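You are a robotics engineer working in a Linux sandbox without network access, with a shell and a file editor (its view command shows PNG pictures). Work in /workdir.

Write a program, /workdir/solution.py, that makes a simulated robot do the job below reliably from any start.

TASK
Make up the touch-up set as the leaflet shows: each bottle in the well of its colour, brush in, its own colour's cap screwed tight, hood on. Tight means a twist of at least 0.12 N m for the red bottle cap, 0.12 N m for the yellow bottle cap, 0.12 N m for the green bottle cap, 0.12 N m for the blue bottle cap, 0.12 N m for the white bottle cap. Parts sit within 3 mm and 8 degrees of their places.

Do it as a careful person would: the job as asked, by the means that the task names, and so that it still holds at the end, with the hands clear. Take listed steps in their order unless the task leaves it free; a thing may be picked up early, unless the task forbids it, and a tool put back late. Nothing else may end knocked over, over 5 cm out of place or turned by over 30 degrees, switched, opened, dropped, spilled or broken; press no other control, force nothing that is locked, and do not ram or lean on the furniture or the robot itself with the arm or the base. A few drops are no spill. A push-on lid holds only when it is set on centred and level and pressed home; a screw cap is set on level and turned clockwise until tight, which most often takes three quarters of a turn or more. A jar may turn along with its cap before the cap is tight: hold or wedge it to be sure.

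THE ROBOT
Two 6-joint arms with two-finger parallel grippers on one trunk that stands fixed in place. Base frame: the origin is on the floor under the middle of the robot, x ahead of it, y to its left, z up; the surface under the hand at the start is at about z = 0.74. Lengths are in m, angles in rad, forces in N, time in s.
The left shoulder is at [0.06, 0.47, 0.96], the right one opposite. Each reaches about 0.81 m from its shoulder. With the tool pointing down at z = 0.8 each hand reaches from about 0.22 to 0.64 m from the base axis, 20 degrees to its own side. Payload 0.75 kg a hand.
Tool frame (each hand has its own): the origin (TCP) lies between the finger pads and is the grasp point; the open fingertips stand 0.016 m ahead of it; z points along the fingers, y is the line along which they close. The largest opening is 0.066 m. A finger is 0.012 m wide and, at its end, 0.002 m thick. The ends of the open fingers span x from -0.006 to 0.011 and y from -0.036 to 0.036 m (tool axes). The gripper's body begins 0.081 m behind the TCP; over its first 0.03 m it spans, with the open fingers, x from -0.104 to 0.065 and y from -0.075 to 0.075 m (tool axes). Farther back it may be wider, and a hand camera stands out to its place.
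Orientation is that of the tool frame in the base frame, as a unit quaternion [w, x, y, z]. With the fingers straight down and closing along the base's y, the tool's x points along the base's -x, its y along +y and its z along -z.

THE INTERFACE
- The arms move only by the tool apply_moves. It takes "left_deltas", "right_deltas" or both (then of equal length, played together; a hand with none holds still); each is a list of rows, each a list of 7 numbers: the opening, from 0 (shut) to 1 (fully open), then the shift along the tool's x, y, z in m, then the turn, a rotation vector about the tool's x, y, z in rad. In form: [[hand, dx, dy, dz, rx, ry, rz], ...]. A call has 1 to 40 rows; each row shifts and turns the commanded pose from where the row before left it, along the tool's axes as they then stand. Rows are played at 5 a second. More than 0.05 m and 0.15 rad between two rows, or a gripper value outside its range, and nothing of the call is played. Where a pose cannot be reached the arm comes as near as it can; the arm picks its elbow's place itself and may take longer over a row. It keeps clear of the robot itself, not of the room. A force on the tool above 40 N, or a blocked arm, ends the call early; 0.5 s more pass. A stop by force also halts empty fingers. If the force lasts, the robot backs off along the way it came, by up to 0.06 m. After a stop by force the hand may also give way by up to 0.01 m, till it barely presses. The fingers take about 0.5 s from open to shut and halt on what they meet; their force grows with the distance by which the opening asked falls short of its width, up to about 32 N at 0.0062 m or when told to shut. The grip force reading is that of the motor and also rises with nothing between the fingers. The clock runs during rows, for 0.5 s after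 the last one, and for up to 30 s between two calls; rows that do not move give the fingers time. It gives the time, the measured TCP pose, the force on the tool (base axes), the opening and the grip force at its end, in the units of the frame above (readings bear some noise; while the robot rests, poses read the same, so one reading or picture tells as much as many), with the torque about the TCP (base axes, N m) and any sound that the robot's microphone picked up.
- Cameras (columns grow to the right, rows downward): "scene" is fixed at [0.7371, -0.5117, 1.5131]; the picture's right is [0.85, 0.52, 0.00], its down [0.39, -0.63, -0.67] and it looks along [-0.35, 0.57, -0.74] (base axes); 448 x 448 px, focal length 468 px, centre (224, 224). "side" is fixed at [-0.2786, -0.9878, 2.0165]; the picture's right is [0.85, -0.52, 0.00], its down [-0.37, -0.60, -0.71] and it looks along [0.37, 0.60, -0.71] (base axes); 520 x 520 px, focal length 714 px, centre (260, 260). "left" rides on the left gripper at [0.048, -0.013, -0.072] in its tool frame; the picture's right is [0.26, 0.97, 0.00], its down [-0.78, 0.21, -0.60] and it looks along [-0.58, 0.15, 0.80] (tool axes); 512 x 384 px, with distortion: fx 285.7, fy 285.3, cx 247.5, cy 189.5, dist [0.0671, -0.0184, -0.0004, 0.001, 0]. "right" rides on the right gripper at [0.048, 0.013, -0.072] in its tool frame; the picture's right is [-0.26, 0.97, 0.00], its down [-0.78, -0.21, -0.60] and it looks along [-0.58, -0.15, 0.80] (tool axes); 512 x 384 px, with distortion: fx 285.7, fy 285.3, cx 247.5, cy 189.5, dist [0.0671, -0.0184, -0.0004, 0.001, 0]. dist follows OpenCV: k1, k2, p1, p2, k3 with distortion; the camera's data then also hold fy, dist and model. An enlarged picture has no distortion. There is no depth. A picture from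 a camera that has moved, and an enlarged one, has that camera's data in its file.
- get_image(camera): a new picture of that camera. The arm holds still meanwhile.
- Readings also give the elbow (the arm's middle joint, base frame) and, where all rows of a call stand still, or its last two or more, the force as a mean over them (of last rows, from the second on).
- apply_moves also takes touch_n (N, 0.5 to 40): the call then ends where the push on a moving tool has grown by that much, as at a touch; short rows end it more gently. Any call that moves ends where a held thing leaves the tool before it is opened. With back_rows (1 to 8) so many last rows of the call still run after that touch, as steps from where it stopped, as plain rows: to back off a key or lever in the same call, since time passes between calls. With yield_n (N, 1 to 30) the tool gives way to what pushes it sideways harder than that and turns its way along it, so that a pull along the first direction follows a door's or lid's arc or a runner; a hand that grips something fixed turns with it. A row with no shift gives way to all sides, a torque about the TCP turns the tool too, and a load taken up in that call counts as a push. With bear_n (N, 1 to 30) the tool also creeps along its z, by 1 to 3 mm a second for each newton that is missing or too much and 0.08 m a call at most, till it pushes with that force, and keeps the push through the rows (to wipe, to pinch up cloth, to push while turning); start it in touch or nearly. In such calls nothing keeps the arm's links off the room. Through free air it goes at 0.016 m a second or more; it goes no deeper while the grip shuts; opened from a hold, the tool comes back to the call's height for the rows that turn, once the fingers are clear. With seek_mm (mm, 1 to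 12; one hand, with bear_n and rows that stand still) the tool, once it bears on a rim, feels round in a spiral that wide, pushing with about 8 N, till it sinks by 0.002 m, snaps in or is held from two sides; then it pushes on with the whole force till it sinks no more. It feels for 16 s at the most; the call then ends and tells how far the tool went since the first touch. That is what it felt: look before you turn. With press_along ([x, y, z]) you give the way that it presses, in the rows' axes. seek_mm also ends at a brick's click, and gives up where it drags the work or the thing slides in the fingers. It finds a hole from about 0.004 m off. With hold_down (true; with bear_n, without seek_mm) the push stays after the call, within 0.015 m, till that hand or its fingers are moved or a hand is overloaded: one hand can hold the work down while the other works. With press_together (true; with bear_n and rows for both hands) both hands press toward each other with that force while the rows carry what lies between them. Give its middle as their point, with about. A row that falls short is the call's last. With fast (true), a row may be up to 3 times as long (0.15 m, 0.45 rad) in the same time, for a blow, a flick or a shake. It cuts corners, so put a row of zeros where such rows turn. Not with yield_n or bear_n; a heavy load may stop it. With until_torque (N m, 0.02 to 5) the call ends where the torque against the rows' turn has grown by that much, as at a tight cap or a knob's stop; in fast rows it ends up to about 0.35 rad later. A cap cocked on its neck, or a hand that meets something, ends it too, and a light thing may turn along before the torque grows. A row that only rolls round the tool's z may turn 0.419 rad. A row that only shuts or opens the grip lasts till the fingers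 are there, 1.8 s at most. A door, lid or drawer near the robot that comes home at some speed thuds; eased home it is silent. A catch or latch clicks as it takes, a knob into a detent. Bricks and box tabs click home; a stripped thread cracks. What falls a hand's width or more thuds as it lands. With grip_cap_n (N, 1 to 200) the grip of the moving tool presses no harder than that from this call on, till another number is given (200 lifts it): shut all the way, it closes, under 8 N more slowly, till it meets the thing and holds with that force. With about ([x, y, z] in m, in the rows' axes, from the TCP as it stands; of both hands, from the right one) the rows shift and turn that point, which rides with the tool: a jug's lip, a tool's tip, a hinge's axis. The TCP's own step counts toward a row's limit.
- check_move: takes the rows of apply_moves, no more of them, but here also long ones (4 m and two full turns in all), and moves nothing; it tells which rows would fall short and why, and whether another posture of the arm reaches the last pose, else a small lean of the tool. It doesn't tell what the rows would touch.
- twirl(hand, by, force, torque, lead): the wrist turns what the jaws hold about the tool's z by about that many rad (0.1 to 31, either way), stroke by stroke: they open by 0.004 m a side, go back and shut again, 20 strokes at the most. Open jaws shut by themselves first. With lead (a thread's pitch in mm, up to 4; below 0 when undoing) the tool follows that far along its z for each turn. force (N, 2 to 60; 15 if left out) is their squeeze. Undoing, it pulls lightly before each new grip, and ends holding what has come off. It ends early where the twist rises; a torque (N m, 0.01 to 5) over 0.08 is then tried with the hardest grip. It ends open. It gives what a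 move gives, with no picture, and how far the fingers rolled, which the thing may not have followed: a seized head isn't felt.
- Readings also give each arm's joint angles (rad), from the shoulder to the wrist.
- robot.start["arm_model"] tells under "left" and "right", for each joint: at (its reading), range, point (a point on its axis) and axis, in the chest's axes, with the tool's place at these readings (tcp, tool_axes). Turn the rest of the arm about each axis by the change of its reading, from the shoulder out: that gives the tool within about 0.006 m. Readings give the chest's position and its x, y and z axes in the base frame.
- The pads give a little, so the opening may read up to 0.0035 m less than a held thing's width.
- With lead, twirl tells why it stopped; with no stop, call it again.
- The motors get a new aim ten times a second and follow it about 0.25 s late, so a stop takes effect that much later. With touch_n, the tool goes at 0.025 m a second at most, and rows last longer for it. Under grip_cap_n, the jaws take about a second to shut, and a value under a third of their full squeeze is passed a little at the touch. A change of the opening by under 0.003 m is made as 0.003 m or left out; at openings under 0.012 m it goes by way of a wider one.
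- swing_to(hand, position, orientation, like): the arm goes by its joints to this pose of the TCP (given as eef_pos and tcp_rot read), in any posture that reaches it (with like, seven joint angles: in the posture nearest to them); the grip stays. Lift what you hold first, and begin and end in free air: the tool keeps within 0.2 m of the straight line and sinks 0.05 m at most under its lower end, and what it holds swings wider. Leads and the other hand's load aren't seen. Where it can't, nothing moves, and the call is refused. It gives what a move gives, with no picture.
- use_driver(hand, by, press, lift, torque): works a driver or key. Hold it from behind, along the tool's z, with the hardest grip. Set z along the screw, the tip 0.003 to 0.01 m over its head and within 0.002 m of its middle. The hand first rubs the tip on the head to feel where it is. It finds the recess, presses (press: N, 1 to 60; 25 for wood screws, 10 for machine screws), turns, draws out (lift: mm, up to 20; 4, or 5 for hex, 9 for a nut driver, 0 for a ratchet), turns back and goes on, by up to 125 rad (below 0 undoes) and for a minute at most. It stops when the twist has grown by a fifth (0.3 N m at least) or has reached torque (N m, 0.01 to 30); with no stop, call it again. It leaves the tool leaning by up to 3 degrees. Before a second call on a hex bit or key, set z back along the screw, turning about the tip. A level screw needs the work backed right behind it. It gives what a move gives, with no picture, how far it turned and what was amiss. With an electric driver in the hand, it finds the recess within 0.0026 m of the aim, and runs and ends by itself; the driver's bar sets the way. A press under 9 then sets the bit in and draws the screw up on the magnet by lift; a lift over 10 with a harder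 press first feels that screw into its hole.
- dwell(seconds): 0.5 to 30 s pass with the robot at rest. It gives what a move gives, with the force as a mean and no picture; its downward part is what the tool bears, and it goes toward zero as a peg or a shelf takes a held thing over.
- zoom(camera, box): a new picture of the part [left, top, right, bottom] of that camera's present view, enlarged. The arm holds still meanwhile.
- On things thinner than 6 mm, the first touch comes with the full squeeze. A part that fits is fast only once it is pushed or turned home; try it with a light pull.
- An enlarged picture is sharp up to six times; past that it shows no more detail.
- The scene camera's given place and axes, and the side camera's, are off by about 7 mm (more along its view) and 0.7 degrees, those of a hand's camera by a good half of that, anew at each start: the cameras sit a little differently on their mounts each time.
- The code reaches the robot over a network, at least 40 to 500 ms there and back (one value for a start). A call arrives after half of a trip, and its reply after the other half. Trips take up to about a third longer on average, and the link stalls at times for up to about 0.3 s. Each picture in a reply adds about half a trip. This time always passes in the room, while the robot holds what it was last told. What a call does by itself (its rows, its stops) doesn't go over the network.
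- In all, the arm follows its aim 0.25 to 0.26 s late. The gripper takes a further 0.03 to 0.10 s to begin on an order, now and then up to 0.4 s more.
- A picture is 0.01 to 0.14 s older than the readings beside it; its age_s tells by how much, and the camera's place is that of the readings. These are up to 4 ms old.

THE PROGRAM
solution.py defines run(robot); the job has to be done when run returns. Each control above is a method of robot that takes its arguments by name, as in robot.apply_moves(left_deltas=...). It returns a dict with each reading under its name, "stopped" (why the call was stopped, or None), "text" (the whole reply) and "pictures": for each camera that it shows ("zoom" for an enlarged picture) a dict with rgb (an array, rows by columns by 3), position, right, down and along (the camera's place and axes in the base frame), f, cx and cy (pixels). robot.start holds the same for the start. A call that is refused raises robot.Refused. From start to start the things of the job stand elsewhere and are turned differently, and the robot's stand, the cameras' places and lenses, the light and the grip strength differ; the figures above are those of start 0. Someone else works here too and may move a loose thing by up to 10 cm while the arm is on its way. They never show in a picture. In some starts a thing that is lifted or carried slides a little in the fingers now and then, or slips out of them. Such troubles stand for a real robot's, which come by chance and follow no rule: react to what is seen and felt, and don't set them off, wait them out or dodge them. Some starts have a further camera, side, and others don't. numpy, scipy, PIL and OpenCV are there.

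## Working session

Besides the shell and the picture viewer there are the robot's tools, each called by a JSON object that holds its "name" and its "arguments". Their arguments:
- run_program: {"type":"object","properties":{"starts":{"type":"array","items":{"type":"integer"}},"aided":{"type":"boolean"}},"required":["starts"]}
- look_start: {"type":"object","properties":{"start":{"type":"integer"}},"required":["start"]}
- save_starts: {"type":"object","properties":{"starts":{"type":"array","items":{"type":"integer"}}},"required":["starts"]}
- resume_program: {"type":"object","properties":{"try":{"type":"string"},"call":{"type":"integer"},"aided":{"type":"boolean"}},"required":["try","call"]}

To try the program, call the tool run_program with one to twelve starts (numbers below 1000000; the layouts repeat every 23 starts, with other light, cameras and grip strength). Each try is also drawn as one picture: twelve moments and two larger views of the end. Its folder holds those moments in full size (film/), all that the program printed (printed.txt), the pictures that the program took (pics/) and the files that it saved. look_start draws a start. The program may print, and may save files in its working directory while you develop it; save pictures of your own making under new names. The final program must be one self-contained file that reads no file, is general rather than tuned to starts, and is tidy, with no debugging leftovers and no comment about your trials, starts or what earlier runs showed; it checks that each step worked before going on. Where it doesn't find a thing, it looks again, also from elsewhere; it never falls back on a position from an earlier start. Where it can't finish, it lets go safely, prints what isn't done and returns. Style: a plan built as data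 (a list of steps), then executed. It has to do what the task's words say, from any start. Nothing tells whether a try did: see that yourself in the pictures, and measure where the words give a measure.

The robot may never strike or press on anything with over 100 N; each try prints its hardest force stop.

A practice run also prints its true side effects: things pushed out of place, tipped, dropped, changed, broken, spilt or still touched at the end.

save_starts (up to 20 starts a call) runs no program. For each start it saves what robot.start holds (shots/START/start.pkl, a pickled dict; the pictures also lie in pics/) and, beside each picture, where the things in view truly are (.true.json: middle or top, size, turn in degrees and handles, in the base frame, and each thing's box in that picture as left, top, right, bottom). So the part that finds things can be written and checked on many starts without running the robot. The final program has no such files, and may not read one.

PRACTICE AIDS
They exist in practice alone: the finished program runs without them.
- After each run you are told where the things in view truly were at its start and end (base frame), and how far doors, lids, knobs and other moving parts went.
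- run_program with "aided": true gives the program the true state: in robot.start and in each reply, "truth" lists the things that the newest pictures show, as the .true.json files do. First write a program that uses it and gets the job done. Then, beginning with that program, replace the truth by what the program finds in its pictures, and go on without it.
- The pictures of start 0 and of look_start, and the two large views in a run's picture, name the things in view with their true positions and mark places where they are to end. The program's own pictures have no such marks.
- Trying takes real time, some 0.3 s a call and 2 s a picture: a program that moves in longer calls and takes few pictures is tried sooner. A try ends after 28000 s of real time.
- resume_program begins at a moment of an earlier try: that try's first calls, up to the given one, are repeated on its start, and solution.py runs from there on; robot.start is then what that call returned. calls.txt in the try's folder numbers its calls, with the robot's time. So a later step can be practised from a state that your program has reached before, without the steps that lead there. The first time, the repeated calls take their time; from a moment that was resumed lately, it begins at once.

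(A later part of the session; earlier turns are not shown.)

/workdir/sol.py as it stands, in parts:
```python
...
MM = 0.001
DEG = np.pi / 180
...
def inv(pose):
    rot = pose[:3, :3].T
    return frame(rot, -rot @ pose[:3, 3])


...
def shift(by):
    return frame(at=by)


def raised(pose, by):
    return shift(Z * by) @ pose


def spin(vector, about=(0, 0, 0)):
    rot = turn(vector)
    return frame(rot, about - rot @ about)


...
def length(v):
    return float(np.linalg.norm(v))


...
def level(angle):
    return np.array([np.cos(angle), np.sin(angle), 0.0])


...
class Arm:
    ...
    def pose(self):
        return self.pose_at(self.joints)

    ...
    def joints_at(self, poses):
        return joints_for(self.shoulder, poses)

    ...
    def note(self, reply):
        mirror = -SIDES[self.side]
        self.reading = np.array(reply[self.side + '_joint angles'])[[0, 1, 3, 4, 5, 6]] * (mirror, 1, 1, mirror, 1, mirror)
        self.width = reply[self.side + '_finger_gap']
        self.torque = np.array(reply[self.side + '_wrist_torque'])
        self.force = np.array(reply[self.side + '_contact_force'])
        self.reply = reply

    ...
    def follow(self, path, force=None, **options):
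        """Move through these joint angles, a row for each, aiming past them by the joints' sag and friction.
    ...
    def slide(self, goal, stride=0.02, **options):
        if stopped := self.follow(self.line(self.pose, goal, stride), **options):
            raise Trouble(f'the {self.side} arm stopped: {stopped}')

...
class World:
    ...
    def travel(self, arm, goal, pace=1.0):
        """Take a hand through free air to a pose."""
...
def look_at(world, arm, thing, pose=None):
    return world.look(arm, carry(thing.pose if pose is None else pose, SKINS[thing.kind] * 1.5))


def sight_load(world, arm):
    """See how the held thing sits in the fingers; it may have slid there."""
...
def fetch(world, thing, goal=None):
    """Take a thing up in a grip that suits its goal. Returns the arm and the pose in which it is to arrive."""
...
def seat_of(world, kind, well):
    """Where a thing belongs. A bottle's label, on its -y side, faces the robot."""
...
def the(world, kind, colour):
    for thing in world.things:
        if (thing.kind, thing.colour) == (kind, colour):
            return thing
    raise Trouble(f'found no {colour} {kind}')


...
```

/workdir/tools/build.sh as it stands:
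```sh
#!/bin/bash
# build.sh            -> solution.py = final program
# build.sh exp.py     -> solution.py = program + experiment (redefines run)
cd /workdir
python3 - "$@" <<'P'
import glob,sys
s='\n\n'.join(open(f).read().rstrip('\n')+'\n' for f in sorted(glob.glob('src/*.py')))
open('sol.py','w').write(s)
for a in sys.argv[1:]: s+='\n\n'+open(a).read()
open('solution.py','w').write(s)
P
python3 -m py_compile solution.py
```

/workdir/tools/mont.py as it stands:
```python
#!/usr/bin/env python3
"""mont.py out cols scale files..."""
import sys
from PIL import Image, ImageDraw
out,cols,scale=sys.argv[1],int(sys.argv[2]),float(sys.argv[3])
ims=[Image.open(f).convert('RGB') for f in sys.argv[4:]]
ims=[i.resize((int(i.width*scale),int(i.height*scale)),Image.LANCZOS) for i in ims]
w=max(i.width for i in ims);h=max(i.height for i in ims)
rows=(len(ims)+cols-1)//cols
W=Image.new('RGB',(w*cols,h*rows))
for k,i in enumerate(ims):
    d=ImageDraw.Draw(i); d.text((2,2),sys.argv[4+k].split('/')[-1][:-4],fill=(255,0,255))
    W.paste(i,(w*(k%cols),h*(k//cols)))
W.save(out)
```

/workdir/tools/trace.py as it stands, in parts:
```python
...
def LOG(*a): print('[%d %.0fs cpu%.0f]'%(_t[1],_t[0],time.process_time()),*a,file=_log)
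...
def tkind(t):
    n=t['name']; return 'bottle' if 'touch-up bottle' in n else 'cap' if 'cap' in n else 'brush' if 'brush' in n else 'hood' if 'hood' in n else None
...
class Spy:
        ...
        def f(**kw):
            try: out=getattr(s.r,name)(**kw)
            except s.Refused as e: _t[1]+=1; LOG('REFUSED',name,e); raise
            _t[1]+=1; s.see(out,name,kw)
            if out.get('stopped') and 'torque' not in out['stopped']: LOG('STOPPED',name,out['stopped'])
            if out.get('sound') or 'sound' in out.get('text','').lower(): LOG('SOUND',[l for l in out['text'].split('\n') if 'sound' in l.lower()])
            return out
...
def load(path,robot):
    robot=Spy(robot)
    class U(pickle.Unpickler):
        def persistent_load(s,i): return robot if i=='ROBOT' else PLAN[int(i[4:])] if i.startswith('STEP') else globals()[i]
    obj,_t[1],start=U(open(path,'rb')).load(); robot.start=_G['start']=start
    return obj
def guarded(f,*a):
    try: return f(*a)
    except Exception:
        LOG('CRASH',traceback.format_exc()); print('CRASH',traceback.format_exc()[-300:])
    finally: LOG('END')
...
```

{"name": "resume_program", "arguments": {"try": "022_start18", "call": 502, "aided": true}}

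```text
start 18: the program ran to its end; ended at 1196 s after 84 calls; force stops 0; side effects: touch cap red is still touched; picture: runs/023_start18/film.png
truly, at the start (base frame, m): red touch-up bottle middle [0.355, 0.191, 0.78], turned -169.0 degrees; brush insert middle [0.369, 0.261, 0.76], turned -35.0 degrees; yellow touch-up bottle middle [0.307, 0.26, 0.78], turned 165.0 degrees; brush insert middle [0.304, 0.095, 0.76], turned 57.0 degrees; green touch-up bottle middle [0.347, 0.001, 0.78], turned 99.0 degrees; brush insert middle [0.502, -0.177, 0.76], turned -109.0 degrees; blue touch-up bottle middle [0.527, 0.371, 0.78], turned 172.0 degrees; brush insert middle [0.579, 0.218, 0.76], turned 99.0 degrees; white touch-up bottle middle [0.512, 0.299, 0.78], turned 70.0 degrees; brush insert middle [0.56, -0.217, 0.76], turned -131.0 degrees; clear hood middle [0.57, 0.03, 0.801], turned -90.0 degrees; red bottle cap middle [0.378, -0.137, 0.765], turned -7.0 degrees; yellow bottle cap middle [0.421, -0.254, 0.765], turned -90.0 degrees; green bottle cap middle [0.409, -0.325, 0.765], turned 75.0 degrees; blue bottle cap middle [0.555, -0.311, 0.765], turned 114.0 degrees; white bottle cap middle [0.469, -0.32, 0.765], turned -178.0 degrees
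truly, at the end (base frame, m): red touch-up bottle middle [0.487, 0.132, 0.804], turned -90.0 degrees; brush insert middle [0.485, -0.018, 0.806], turned 91.0 degrees; yellow touch-up bottle middle [0.487, 0.081, 0.792], turned -90.0 degrees; brush insert middle [0.487, -0.069, 0.806], turned 149.0 degrees; green touch-up bottle middle [0.487, 0.032, 0.792], turned -90.0 degrees; brush insert middle [0.487, 0.032, 0.806], turned 124.0 degrees; blue touch-up bottle middle [0.486, -0.019, 0.792], turned -89.0 degrees; brush insert middle [0.488, 0.132, 0.817], turned 9.0 degrees; white touch-up bottle middle [0.487, -0.068, 0.792], turned -90.0 degrees; brush insert middle [0.488, 0.08, 0.806], turned 127.0 degrees; clear hood middle [0.57, 0.03, 0.801], turned -90.0 degrees; red bottle cap middle [0.488, 0.133, 0.84], turned -29.0 degrees; yellow bottle cap middle [0.487, 0.081, 0.824], turned -69.0 degrees; green bottle cap middle [0.487, 0.032, 0.824], turned -33.0 degrees; blue bottle cap middle [0.486, -0.019, 0.824], turned 71.0 degrees; white bottle cap middle [0.487, -0.068, 0.824], turned 148.0 degrees
```

```bash
cd /workdir && cut -c1-420 runs/023_start18/log.txt | grep -v "pic .* load" ; grep "pic .* load" runs/023_start18/log.txt | cut -d'|' -f2 | tr '\n' ' '
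```

```text
[502 1063s cpu2] plan red cap 13.4 left w26 tilt30>30 to [0.483 0.133 0.829] checks 4
[505 1072s cpu2] pic 1 locate red cap 1.00 67 1.00 [ 1.2 -3.  -0.9 -0.1 -0.1  0.2] | true-est [2.6 0.6 0.4] yaw -7 tilt 0
[507 1075s cpu2] at grip [-1.2  0.2  1.4 -0.2  0.2 -0.1]
[508 1076s cpu2] take red cap width 24.3 of 26.0 open 42
[515 1086s cpu2] seek3 in at once [-1.3  1.   2.1]
[518 1089s cpu2] seek5 in at once [-0.4 -2.1  0.8]
[522 1096s cpu2] turn from [2.5 1.2 4.1] to [-0.6 -1.7  0.3] F [-7.7  2.9  5.2] 3s 
[527 1106s cpu3] wiggle from [-0.1 -2.   5.5] to [-0.8 -0.6 -0.3] F [-7.4  2.1  3.7] 5s 
[531 1109s cpu3] seek3 in at once [-0.1 -1.9 -0.5]
[534 1113s cpu3] seek5 in at once [-1.4  0.3  0.2]
[537 1116s cpu3] turn in at once [-2.7  0.6  0.4]
[540 1120s cpu3] wiggle in at once [ 1.1 -2.7  2.1]
[544 1141s cpu3] seek3 from [-1.5  0.5  3.6] to [ 0.3  1.3 -0.7] F [-8.1  2.4 12.4] 18s t: 1140.6 / left_eef_pos: [0.4879, 0.1318, 0.8426] / left_tcp_rot: [0.175, 0.595, 0.775, -0.12] / left_contact_force: [-8.1, 2.4, 12.4] / left_mean force: [-0.68, -3.09, 10.07] / left_wrist_torque: [0.05, 0.38, -0.13] / left_finger_gap: 0.0239 / left_gripper_force: 31.3 / lef STOP None
[549 1145s cpu3] seek5 in at once [-1.4 -1.9  1.3]
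[553 1152s cpu3] turn from [ 0.1 -0.8  3.3] to [-0.9 -0.7  0.1] F [-7.8  3.3  1.7] 3s 
[558 1161s cpu3] wiggle from [-3.   0.6  3.2] to [-1.4  0.  -0.1] F [-7.6  2.8  1.3] 5s 
[562 1165s cpu3] seek3 in at once [-1.6 -2.5  0.5]
[565 1168s cpu3] seek5 in at once [-0.2  0.7  2.9]
[568 1172s cpu3] turn in at once [-2.8  0.1  0.8]
[571 1175s cpu3] wiggle in at once [ 0.4 -1.  -0.3]
[574 1179s cpu3] seek3 in at once [-0.7  2.2  2. ]
[577 1182s cpu3] seek5 in at once [-1.8  0.8  0.1]
[580 1186s cpu3] turn in at once [ 0.  -0.6  0.3]
[584 1194s cpu3] wiggle from [-2.2  2.   3.1] to [ 0.3 -1.4  0. ] F [-10.4   3.4   1.9] 5s 
[586 1196s cpu3] END
 true-est [ 2.6 -0.5  1.2] yaw -6 tilt 0  true-est [ 3.6 -0.4  1.1] yaw -3 tilt 6  true-est [ 3.4 -0.4  1.1] yaw -2 tilt 1  true-est [ 3.2 -1.   1.8] yaw 0 tilt 1  true-est [ 3.5 -0.6  1.6] yaw -25 tilt 2  true-est [ 3.5 -0.4  1.2] yaw -28 tilt 2  true-est [ 3.6 -1.1  1.2] yaw -29 tilt 1 
```

```bash
cd /workdir && cat > /tmp/e8.py <<'E'
def rel(world,arm,thing):
    look_at(world,arm,thing,arm.pose@thing.in_hand); T=_truth['last']
    g=lambda f:min([t for t in T if f(t)],key=lambda t:length(np.array(t['centre'])-(arm.pose@thing.in_hand)[:3,3]),default=None)
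    c,b,r=g(lambda t:t['name']==thing.colour+' bottle cap'),g(lambda t:t['name']==thing.colour+' touch-up bottle'),g(lambda t:tkind(t)=='brush')
    if c is None or b is None: return 'n/a'
    s='cap-bottle %s tilts c%.1f b%.1f'%(((np.array(c['centre'])-b['centre'])/MM).round(1),c['tilt'],b['tilt'])
    if r: s+=' brush-bottle %s t%.1f'%(((np.array(r['centre'])-b['centre'])/MM).round(1),r['tilt'])
    return s
def exp(robot):
    world,done=load('/workdir/runs/022_start18/ck/0502.pkl',robot)
    thing=the(world,'cap','red'); well='red'
    arm,end=fetch(world,thing,raised(seat_of(world,'cap',well),.005))
    world.travel(arm,raised(end,.042)@inv(thing.in_hand)); sight_load(world,arm)
    miss=lambda:((arm.pose@thing.in_hand)[:3,3]-end[:3,3])/MM
    def go(h,aside,**o): arm.slide(shift((*aside,h))@end@inv(thing.in_hand),0.008,**o)
    go(.022,(0,0)); go(.012,(0,0)); LOG(_truth['last'][0])
    k=0; modes=['wiggle','seek3','turn','seek5']*5
    while modes and k<50:
        mode=modes[0]; k+=1; aside=level(k*2.3)[:2]*.003
        go(.010,aside); go(-.0015,aside,force=-.5*Z); m0=miss(); r0=rel(world,arm,thing); t0=_t[0]
        if m0[2]<2.5: LOG('in at once',m0.round(1),r0); go(.012,(0,0)); continue
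        txt=''; modes.pop(0)
        if mode.startswith('seek'):
            r=world.robot.apply_moves(**{arm.side+'_deltas':[[0,0,0,0,0,0,0]]*3},bear_n=8,seek_mm=int(mode[4]),press_along=(arm.pose[:3,:3].T@-Z).tolist())
            arm.note(r); arm.aim_known=False; txt=' / '.join(l for l in r['text'].split('\n') if not l.startswith(('left_','right_','t:','chest')))[:200]+' STOP '+str(r['stopped'])
        elif mode=='turn':
            poses=[raised(end,-.001)@spin(Z*a*DEG)@inv(thing.in_hand) for a in (0,4,8,12,16,20,24,28)]
            arm.follow(arm.joints_at(np.array(poses)),force=-.5*Z)
        else:
            poses=[shift(level(a*.9)*.004*(1-a/22)-.001*Z)@end@inv(thing.in_hand) for a in range(22)]
            arm.follow(arm.joints_at(np.array(poses)),force=-.5*Z)
        LOG(mode,'from',m0.round(1),r0,'\n          to',miss().round(1),'%.0fs'%(_t[0]-t0),rel(world,arm,thing),txt)
        arm.slide(raised(arm.pose,.016),.008); go(.014,(0,0)); sight_load(world,arm)
def run(robot): _G['start']=None; guarded(exp,robot)
E
tools/build.sh tools/trace.py /tmp/e8.py
```

```text
(no output)
```

{"name": "resume_program", "arguments": {"try": "022_start18", "call": 502, "aided": true}}

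```text
start 18: the program ran to its end; ended at 1280 s after 215 calls; force stops 0; side effects: touch cap red is still touched; picture: runs/024_start18/film.png
truly, at the start (base frame, m): red touch-up bottle middle [0.355, 0.191, 0.78], turned -169.0 degrees; brush insert middle [0.369, 0.261, 0.76], turned -35.0 degrees; yellow touch-up bottle middle [0.307, 0.26, 0.78], turned 165.0 degrees; brush insert middle [0.304, 0.095, 0.76], turned 57.0 degrees; green touch-up bottle middle [0.347, 0.001, 0.78], turned 99.0 degrees; brush insert middle [0.502, -0.177, 0.76], turned -109.0 degrees; blue touch-up bottle middle [0.527, 0.371, 0.78], turned 172.0 degrees; brush insert middle [0.579, 0.218, 0.76], turned 99.0 degrees; white touch-up bottle middle [0.512, 0.299, 0.78], turned 70.0 degrees; brush insert middle [0.56, -0.217, 0.76], turned -131.0 degrees; clear hood middle [0.57, 0.03, 0.801], turned -90.0 degrees; red bottle cap middle [0.378, -0.137, 0.765], turned -7.0 degrees; yellow bottle cap middle [0.421, -0.254, 0.765], turned -90.0 degrees; green bottle cap middle [0.409, -0.325, 0.765], turned 75.0 degrees; blue bottle cap middle [0.555, -0.311, 0.765], turned 114.0 degrees; white bottle cap middle [0.469, -0.32, 0.765], turned -178.0 degrees
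truly, at the end (base frame, m): red touch-up bottle middle [0.487, 0.132, 0.805], turned -90.0 degrees; yellow touch-up bottle middle [0.487, 0.081, 0.792], turned -90.0 degrees; green touch-up bottle middle [0.487, 0.032, 0.792], turned -90.0 degrees; blue touch-up bottle middle [0.487, -0.019, 0.792], turned -89.0 degrees; brush insert middle [0.487, 0.134, 0.818], turned 23.0 degrees; white touch-up bottle middle [0.487, -0.068, 0.792], turned -90.0 degrees; clear hood middle [0.571, 0.03, 0.801], turned -90.0 degrees; red bottle cap middle [0.487, 0.135, 0.842], turned -1.0 degrees; yellow bottle cap middle [0.487, 0.081, 0.824], turned -69.0 degrees; green bottle cap middle [0.487, 0.032, 0.824], turned -32.0 degrees; blue bottle cap middle [0.487, -0.019, 0.824], turned 71.0 degrees; white bottle cap middle [0.487, -0.068, 0.824], turned 148.0 degrees; touch-up case middle [0.487, 0.031, 0.767], turned -90.0 degrees; touch-up work board middle [0.446, 0.03, 0.768], turned -90.0 degrees; leaflet middle [0.727, 0.052, 0.873], turned -90.0 degrees
```

```bash
cd /workdir && cut -c1-330 runs/024_start18/log.txt | grep -v "pic .* load"
```

```text
[502 1063s cpu1] plan red cap 13.4 left w26 tilt30>30 to [0.483 0.133 0.829] checks 4
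[505 1072s cpu1] pic 1 locate red cap 1.00 67 1.00 [ 1.3 -3.  -0.9 -0.1 -0.1 -0.1] | true-est [2.6 0.6 0.4] yaw -7 tilt 0
[507 1075s cpu1] at grip [ 0.7  0.1  1.5 -0.3  0.3  0.2]
[508 1076s cpu1] take red cap width 24.3 of 26.0 open 42
[513 1084s cpu1] {'name': 'red touch-up bottle', 'centre': [0.487, 0.131, 0.792], 'size': [0.03, 0.03, 0.057], 'yaw': -90.0, 'tilt': 0, 'foot_top_z': [0.764, 0.821]}
[518 1092s cpu1] wiggle from [-1.   1.2  2.9] cap-bottle [-1.  3. 41.] tilts c6.0 b0.0 brush-bottle [ 0.  1. 14.] t2.0 
          to [-0.5 -2.  -0.2] 5s cap-bottle [ 1.  0. 36.] tilts c0.0 b0.0 brush-bottle [ 0.  1. 13.] t0.0 
[524 1097s cpu1] in at once [-0.9 -2.6 -0.5] cap-bottle [ 1.  0. 37.] tilts c1.0 b1.0 brush-bottle [ 0.  1. 13.] t1.0
[528 1100s cpu2] in at once [-0.3 -0.6 -0.6] cap-bottle [ 0.  1. 37.] tilts c1.0 b1.0 brush-bottle [ 0.  1. 13.] t1.0
[532 1104s cpu2] in at once [-2.2  0.1  0.7] cap-bottle [ 0.  1. 37.] tilts c2.0 b2.0 brush-bottle [ 0.  2. 13.] t2.0
[536 1108s cpu2] in at once [-0.4 -3.7 -0.5] cap-bottle [ 0.  0. 37.] tilts c1.0 b1.0 brush-bottle [ 0.  1. 13.] t1.0
[540 1112s cpu2] in at once [-0.2 -0.1  0.5] cap-bottle [ 0.  2. 37.] tilts c2.0 b2.0 brush-bottle [ 0.  2. 13.] t2.0
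[544 1116s cpu2] in at once [-3.4 -0.9  0.1] cap-bottle [-1.  1. 37.] tilts c2.0 b2.0 brush-bottle [-1.  1. 13.] t2.0
[548 1120s cpu2] in at once [ 1.5 -3.9 -0.4] cap-bottle [ 2. -1. 37.] tilts c3.0 b3.0 brush-bottle [ 0.  1. 14.] t3.0
[552 1123s cpu2] in at once [-1.1  1.8  1. ] cap-bottle [-1.  2. 37.] tilts c4.0 b4.0 brush-bottle [-1.  2. 14.] t4.0
[556 1127s cpu2] in at once [-0.6 -3.7  0. ] cap-bottle [ 0.  1. 37.] tilts c1.0 b1.0 brush-bottle [ 0.  1. 13.] t1.0
[560 1131s cpu2] in at once [ 0.7 -1.1  0.1] cap-bottle [ 1.  1. 37.] tilts c2.0 b2.0 brush-bottle [ 0.  1. 13.] t2.0
[564 1135s cpu2] in at once [-0.5  0.1  0.1] cap-bottle [ 0.  2. 37.] tilts c2.0 b2.0 brush-bottle [-1.  2. 13.] t2.0
[568 1138s cpu2] in at once [-0.9 -3.5 -0.6] cap-bottle [ 1.  0. 37.] tilts c0.0 b0.0 brush-bottle [ 0.  1. 13.] t0.0
[572 1142s cpu2] in at once [-0.1 -0.  -0.5] cap-bottle [ 0.  1. 37.] tilts c2.0 b2.0 brush-bottle [ 0.  2. 13.] t2.0
[576 1146s cpu2] in at once [-1.6 -0.5  0.4] cap-bottle [ 0.  1. 37.] tilts c2.0 b2.0 brush-bottle [ 0.  1. 13.] t2.0
[580 1150s cpu2] in at once [ 0.5 -3.8 -0.1] cap-bottle [ 1.  0. 37.] tilts c1.0 b1.0 brush-bottle [ 0.  1. 13.] t1.0
[584 1154s cpu2] in at once [-0.1  0.8  0.1] cap-bottle [ 0.  1. 37.] tilts c3.0 b3.0 brush-bottle [ 0.  1. 13.] t3.0
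[588 1158s cpu2] in at once [-3.3 -0.9  0.2] cap-bottle [ 0.  2. 37.] tilts c2.0 b2.0 brush-bottle [ 0.  2. 13.] t2.0
[592 1161s cpu2] in at once [ 0.1 -1.4 -0.5] cap-bottle [ 1.  0. 37.] tilts c1.0 b1.0 brush-bottle [ 0.  1. 13.] t1.0
[596 1165s cpu2] in at once [-2.5  0.4  0.1] cap-bottle [ 0.  2. 37.] tilts c2.0 b2.0 brush-bottle [ 0.  2. 13.] t2.0
[600 1169s cpu2] in at once [-0.4 -0.9  0.7] cap-bottle [ 0.  1. 37.] tilts c2.0 b2.0 brush-bottle [-1.  1. 13.] t2.0
[604 1173s cpu2] in at once [ 0.9 -0.5  0. ] cap-bottle [ 1.  1. 37.] tilts c2.0 b2.0 brush-bottle [ 0.  2. 13.] t2.0
[608 1176s cpu3] in at once [-1.1  0.2  0. ] cap-bottle [ 0.  1. 37.] tilts c2.0 b2.0 brush-bottle [-1.  2. 13.] t2.0
[612 1180s cpu3] in at once [-0.  -1.1 -0.2] cap-bottle [ 0.  1. 37.] tilts c1.0 b1.0 brush-bottle [ 0.  1. 13.] t1.0
[616 1184s cpu3] in at once [0.3 0.1 0.8] cap-bottle [ 1.  2. 37.] tilts c2.0 b2.0 brush-bottle [ 0.  2. 14.] t2.0
[620 1188s cpu3] in at once [-2.1 -1.5  0.8] cap-bottle [ 0.  1. 37.] tilts c2.0 b2.0 brush-bottle [-1.  1. 13.] t2.0
[624 1192s cpu3] in at once [ 0.5 -1.6 -0.1] cap-bottle [ 1.  1. 37.] tilts c2.0 b1.0 brush-bottle [ 0.  2. 13.] t1.0
[628 1195s cpu3] in at once [-0.8  2.5  0.4] cap-bottle [ 0.  3. 36.] tilts c5.0 b5.0 brush-bottle [-1.  2. 13.] t5.0
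[632 1199s cpu3] in at once [-1.7 -1.2 -0.3] cap-bottle [ 0.  1. 37.] tilts c3.0 b3.0 brush-bottle [ 0.  1. 14.] t3.0
[636 1203s cpu3] in at once [ 0.6 -0.1 -0. ] cap-bottle [ 1.  2. 37.] tilts c2.0 b2.0 brush-bottle [ 0.  2. 13.] t2.0
[640 1207s cpu3] in at once [-0.1  1.5  0.8] cap-bottle [ 0.  2. 37.] tilts c4.0 b4.0 brush-bottle [ 0.  2. 14.] t4.0
[644 1210s cpu3] in at once [-0.4 -1.7 -0.4] cap-bottle [ 0.  1. 37.] tilts c1.0 b1.0 brush-bottle [ 0.  1. 13.] t1.0
[648 1214s cpu3] in at once [ 0.9 -1.2 -0.8] cap-bottle [ 0.  0. 37.] tilts c1.0 b1.0 brush-bottle [-1.  1. 13.] t1.0
[652 1218s cpu3] in at once [-1.2 -0.8  0.7] cap-bottle [ 0.  1. 37.] tilts c1.0 b1.0 brush-bottle [ 0.  1. 13.] t1.0
[656 1222s cpu3] in at once [ 1.1 -4.3 -0.1] cap-bottle [ 0. -1. 37.] tilts c2.0 b2.0 brush-bottle [-1.  1. 13.] t2.0
[660 1225s cpu3] in at once [ 0.5 -0.2  0.3] cap-bottle [ 1.  2. 37.] tilts c2.0 b2.0 brush-bottle [ 0.  2. 13.] t2.0
[664 1229s cpu3] in at once [-2.5 -1.8 -0.1] cap-bottle [ 0.  0. 37.] tilts c1.0 b1.0 brush-bottle [-1.  1. 13.] t1.0
[668 1233s cpu3] in at once [ 1.7 -3.2  0.3] cap-bottle [ 1.  0. 37.] tilts c2.0 b2.0 brush-bottle [ 0.  1. 13.] t2.0
[672 1237s cpu3] in at once [0.6 0.9 0.2] cap-bottle [ 1.  1. 37.] tilts c2.0 b2.0 brush-bottle [ 0.  1. 13.] t2.0
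[676 1240s cpu3] in at once [-0.7 -2.8 -0.1] cap-bottle [ 1.  0. 37.] tilts c1.0 b1.0 brush-bottle [ 0.  1. 13.] t1.0
[680 1244s cpu3] in at once [ 1.2 -1.3  0.1] cap-bottle [ 0.  1. 37.] tilts c1.0 b1.0 brush-bottle [ 0.  1. 13.] t1.0
[684 1248s cpu3] in at once [0.4 1.5 0.5] cap-bottle [ 0.  2. 37.] tilts c3.0 b3.0 brush-bottle [ 0.  2. 14.] t3.0
[688 1252s cpu4] in at once [-0.5 -2.9  0. ] cap-bottle [ 0.  1. 37.] tilts c1.0 b1.0 brush-bottle [-1.  1. 13.] t1.0
[692 1256s cpu4] in at once [0.8 0.8 0.3] cap-bottle [ 0.  1. 37.] tilts c3.0 b3.0 brush-bottle [-1.  1. 14.] t3.0
[696 1260s cpu4] in at once [-1.3 -0.6  0.7] cap-bottle [ 0.  2. 37.] tilts c2.0 b2.0 brush-bottle [ 0.  2. 13.] t2.0
[700 1263s cpu4] in at once [ 1.5 -1.4 -0.1] cap-bottle [ 1.  0. 37.] tilts c1.0 b1.0 brush-bottle [ 0.  1. 13.] t1.0
[704 1267s cpu4] in at once [0.9 0.2 0.5] cap-bottle [ 0.  1. 37.] tilts c2.0 b2.0 brush-bottle [-1.  1. 13.] t2.0
[708 1271s cpu4] in at once [-1.7 -1.7  0.3] cap-bottle [ 0.  1. 37.] tilts c1.0 b1.0 brush-bottle [-1.  2. 13.] t1.0
[712 1275s cpu4] in at once [ 1.9 -1.6 -0.2] cap-bottle [ 1.  0. 37.] tilts c1.0 b2.0 brush-bottle [ 0.  1. 13.] t2.0
[716 1279s cpu4] in at once [-0.3  1.7  0.6] cap-bottle [ 0.  2. 37.] tilts c4.0 b4.0 brush-bottle [ 0.  2. 14.] t4.0
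[717 1280s cpu4] END
```

```bash
cd /workdir && awk '/step hood on/{f=1} f' runs/022_start5/log.txt | grep -E "hood None" | cut -c1-200; ls runs/022_start5/pics | tail -3; python3 tools/mont.py /tmp/m.png 3 0.8 runs/022_start5/tr/{0162,0164,0166,0172,0180}.jpg runs/022_start5/tr/0007.jpg runs/022_start18/tr/{0120,0121,0123}.jpg
```

```text
[772 1492s cpu274]     hood None [490. 149. 880.] axis [ 0.33 -0.72 -0.61] true-est [ 30.3 -25.4 -51. ] yaw -89 tilt 17
[828 1609s cpu303]     hood None [492. 137. 888.] axis [ 0.28 -0.5  -0.82] true-est [ 28.  -12.9 -59. ] yaw -89 tilt 17
[878 1699s cpu321]     hood None [475. 187. 846.] axis [ 0.55 -0.81 -0.21] true-est [ 45.2 -63.  -17.1] yaw -89 tilt 17
[934 1811s cpu353]     hood None [488. 148. 879.] axis [ 0.36 -0.67 -0.65] true-est [ 31.8 -23.8 -50.3] yaw -89 tilt 17
[990 1928s cpu389]     hood None [511. 149. 880.] axis [-0.17 -0.78 -0.6 ] true-est [  9.  -24.8 -50.6] yaw -89 tilt 17
996_zoom.png
999_zoom.json
999_zoom.png
```

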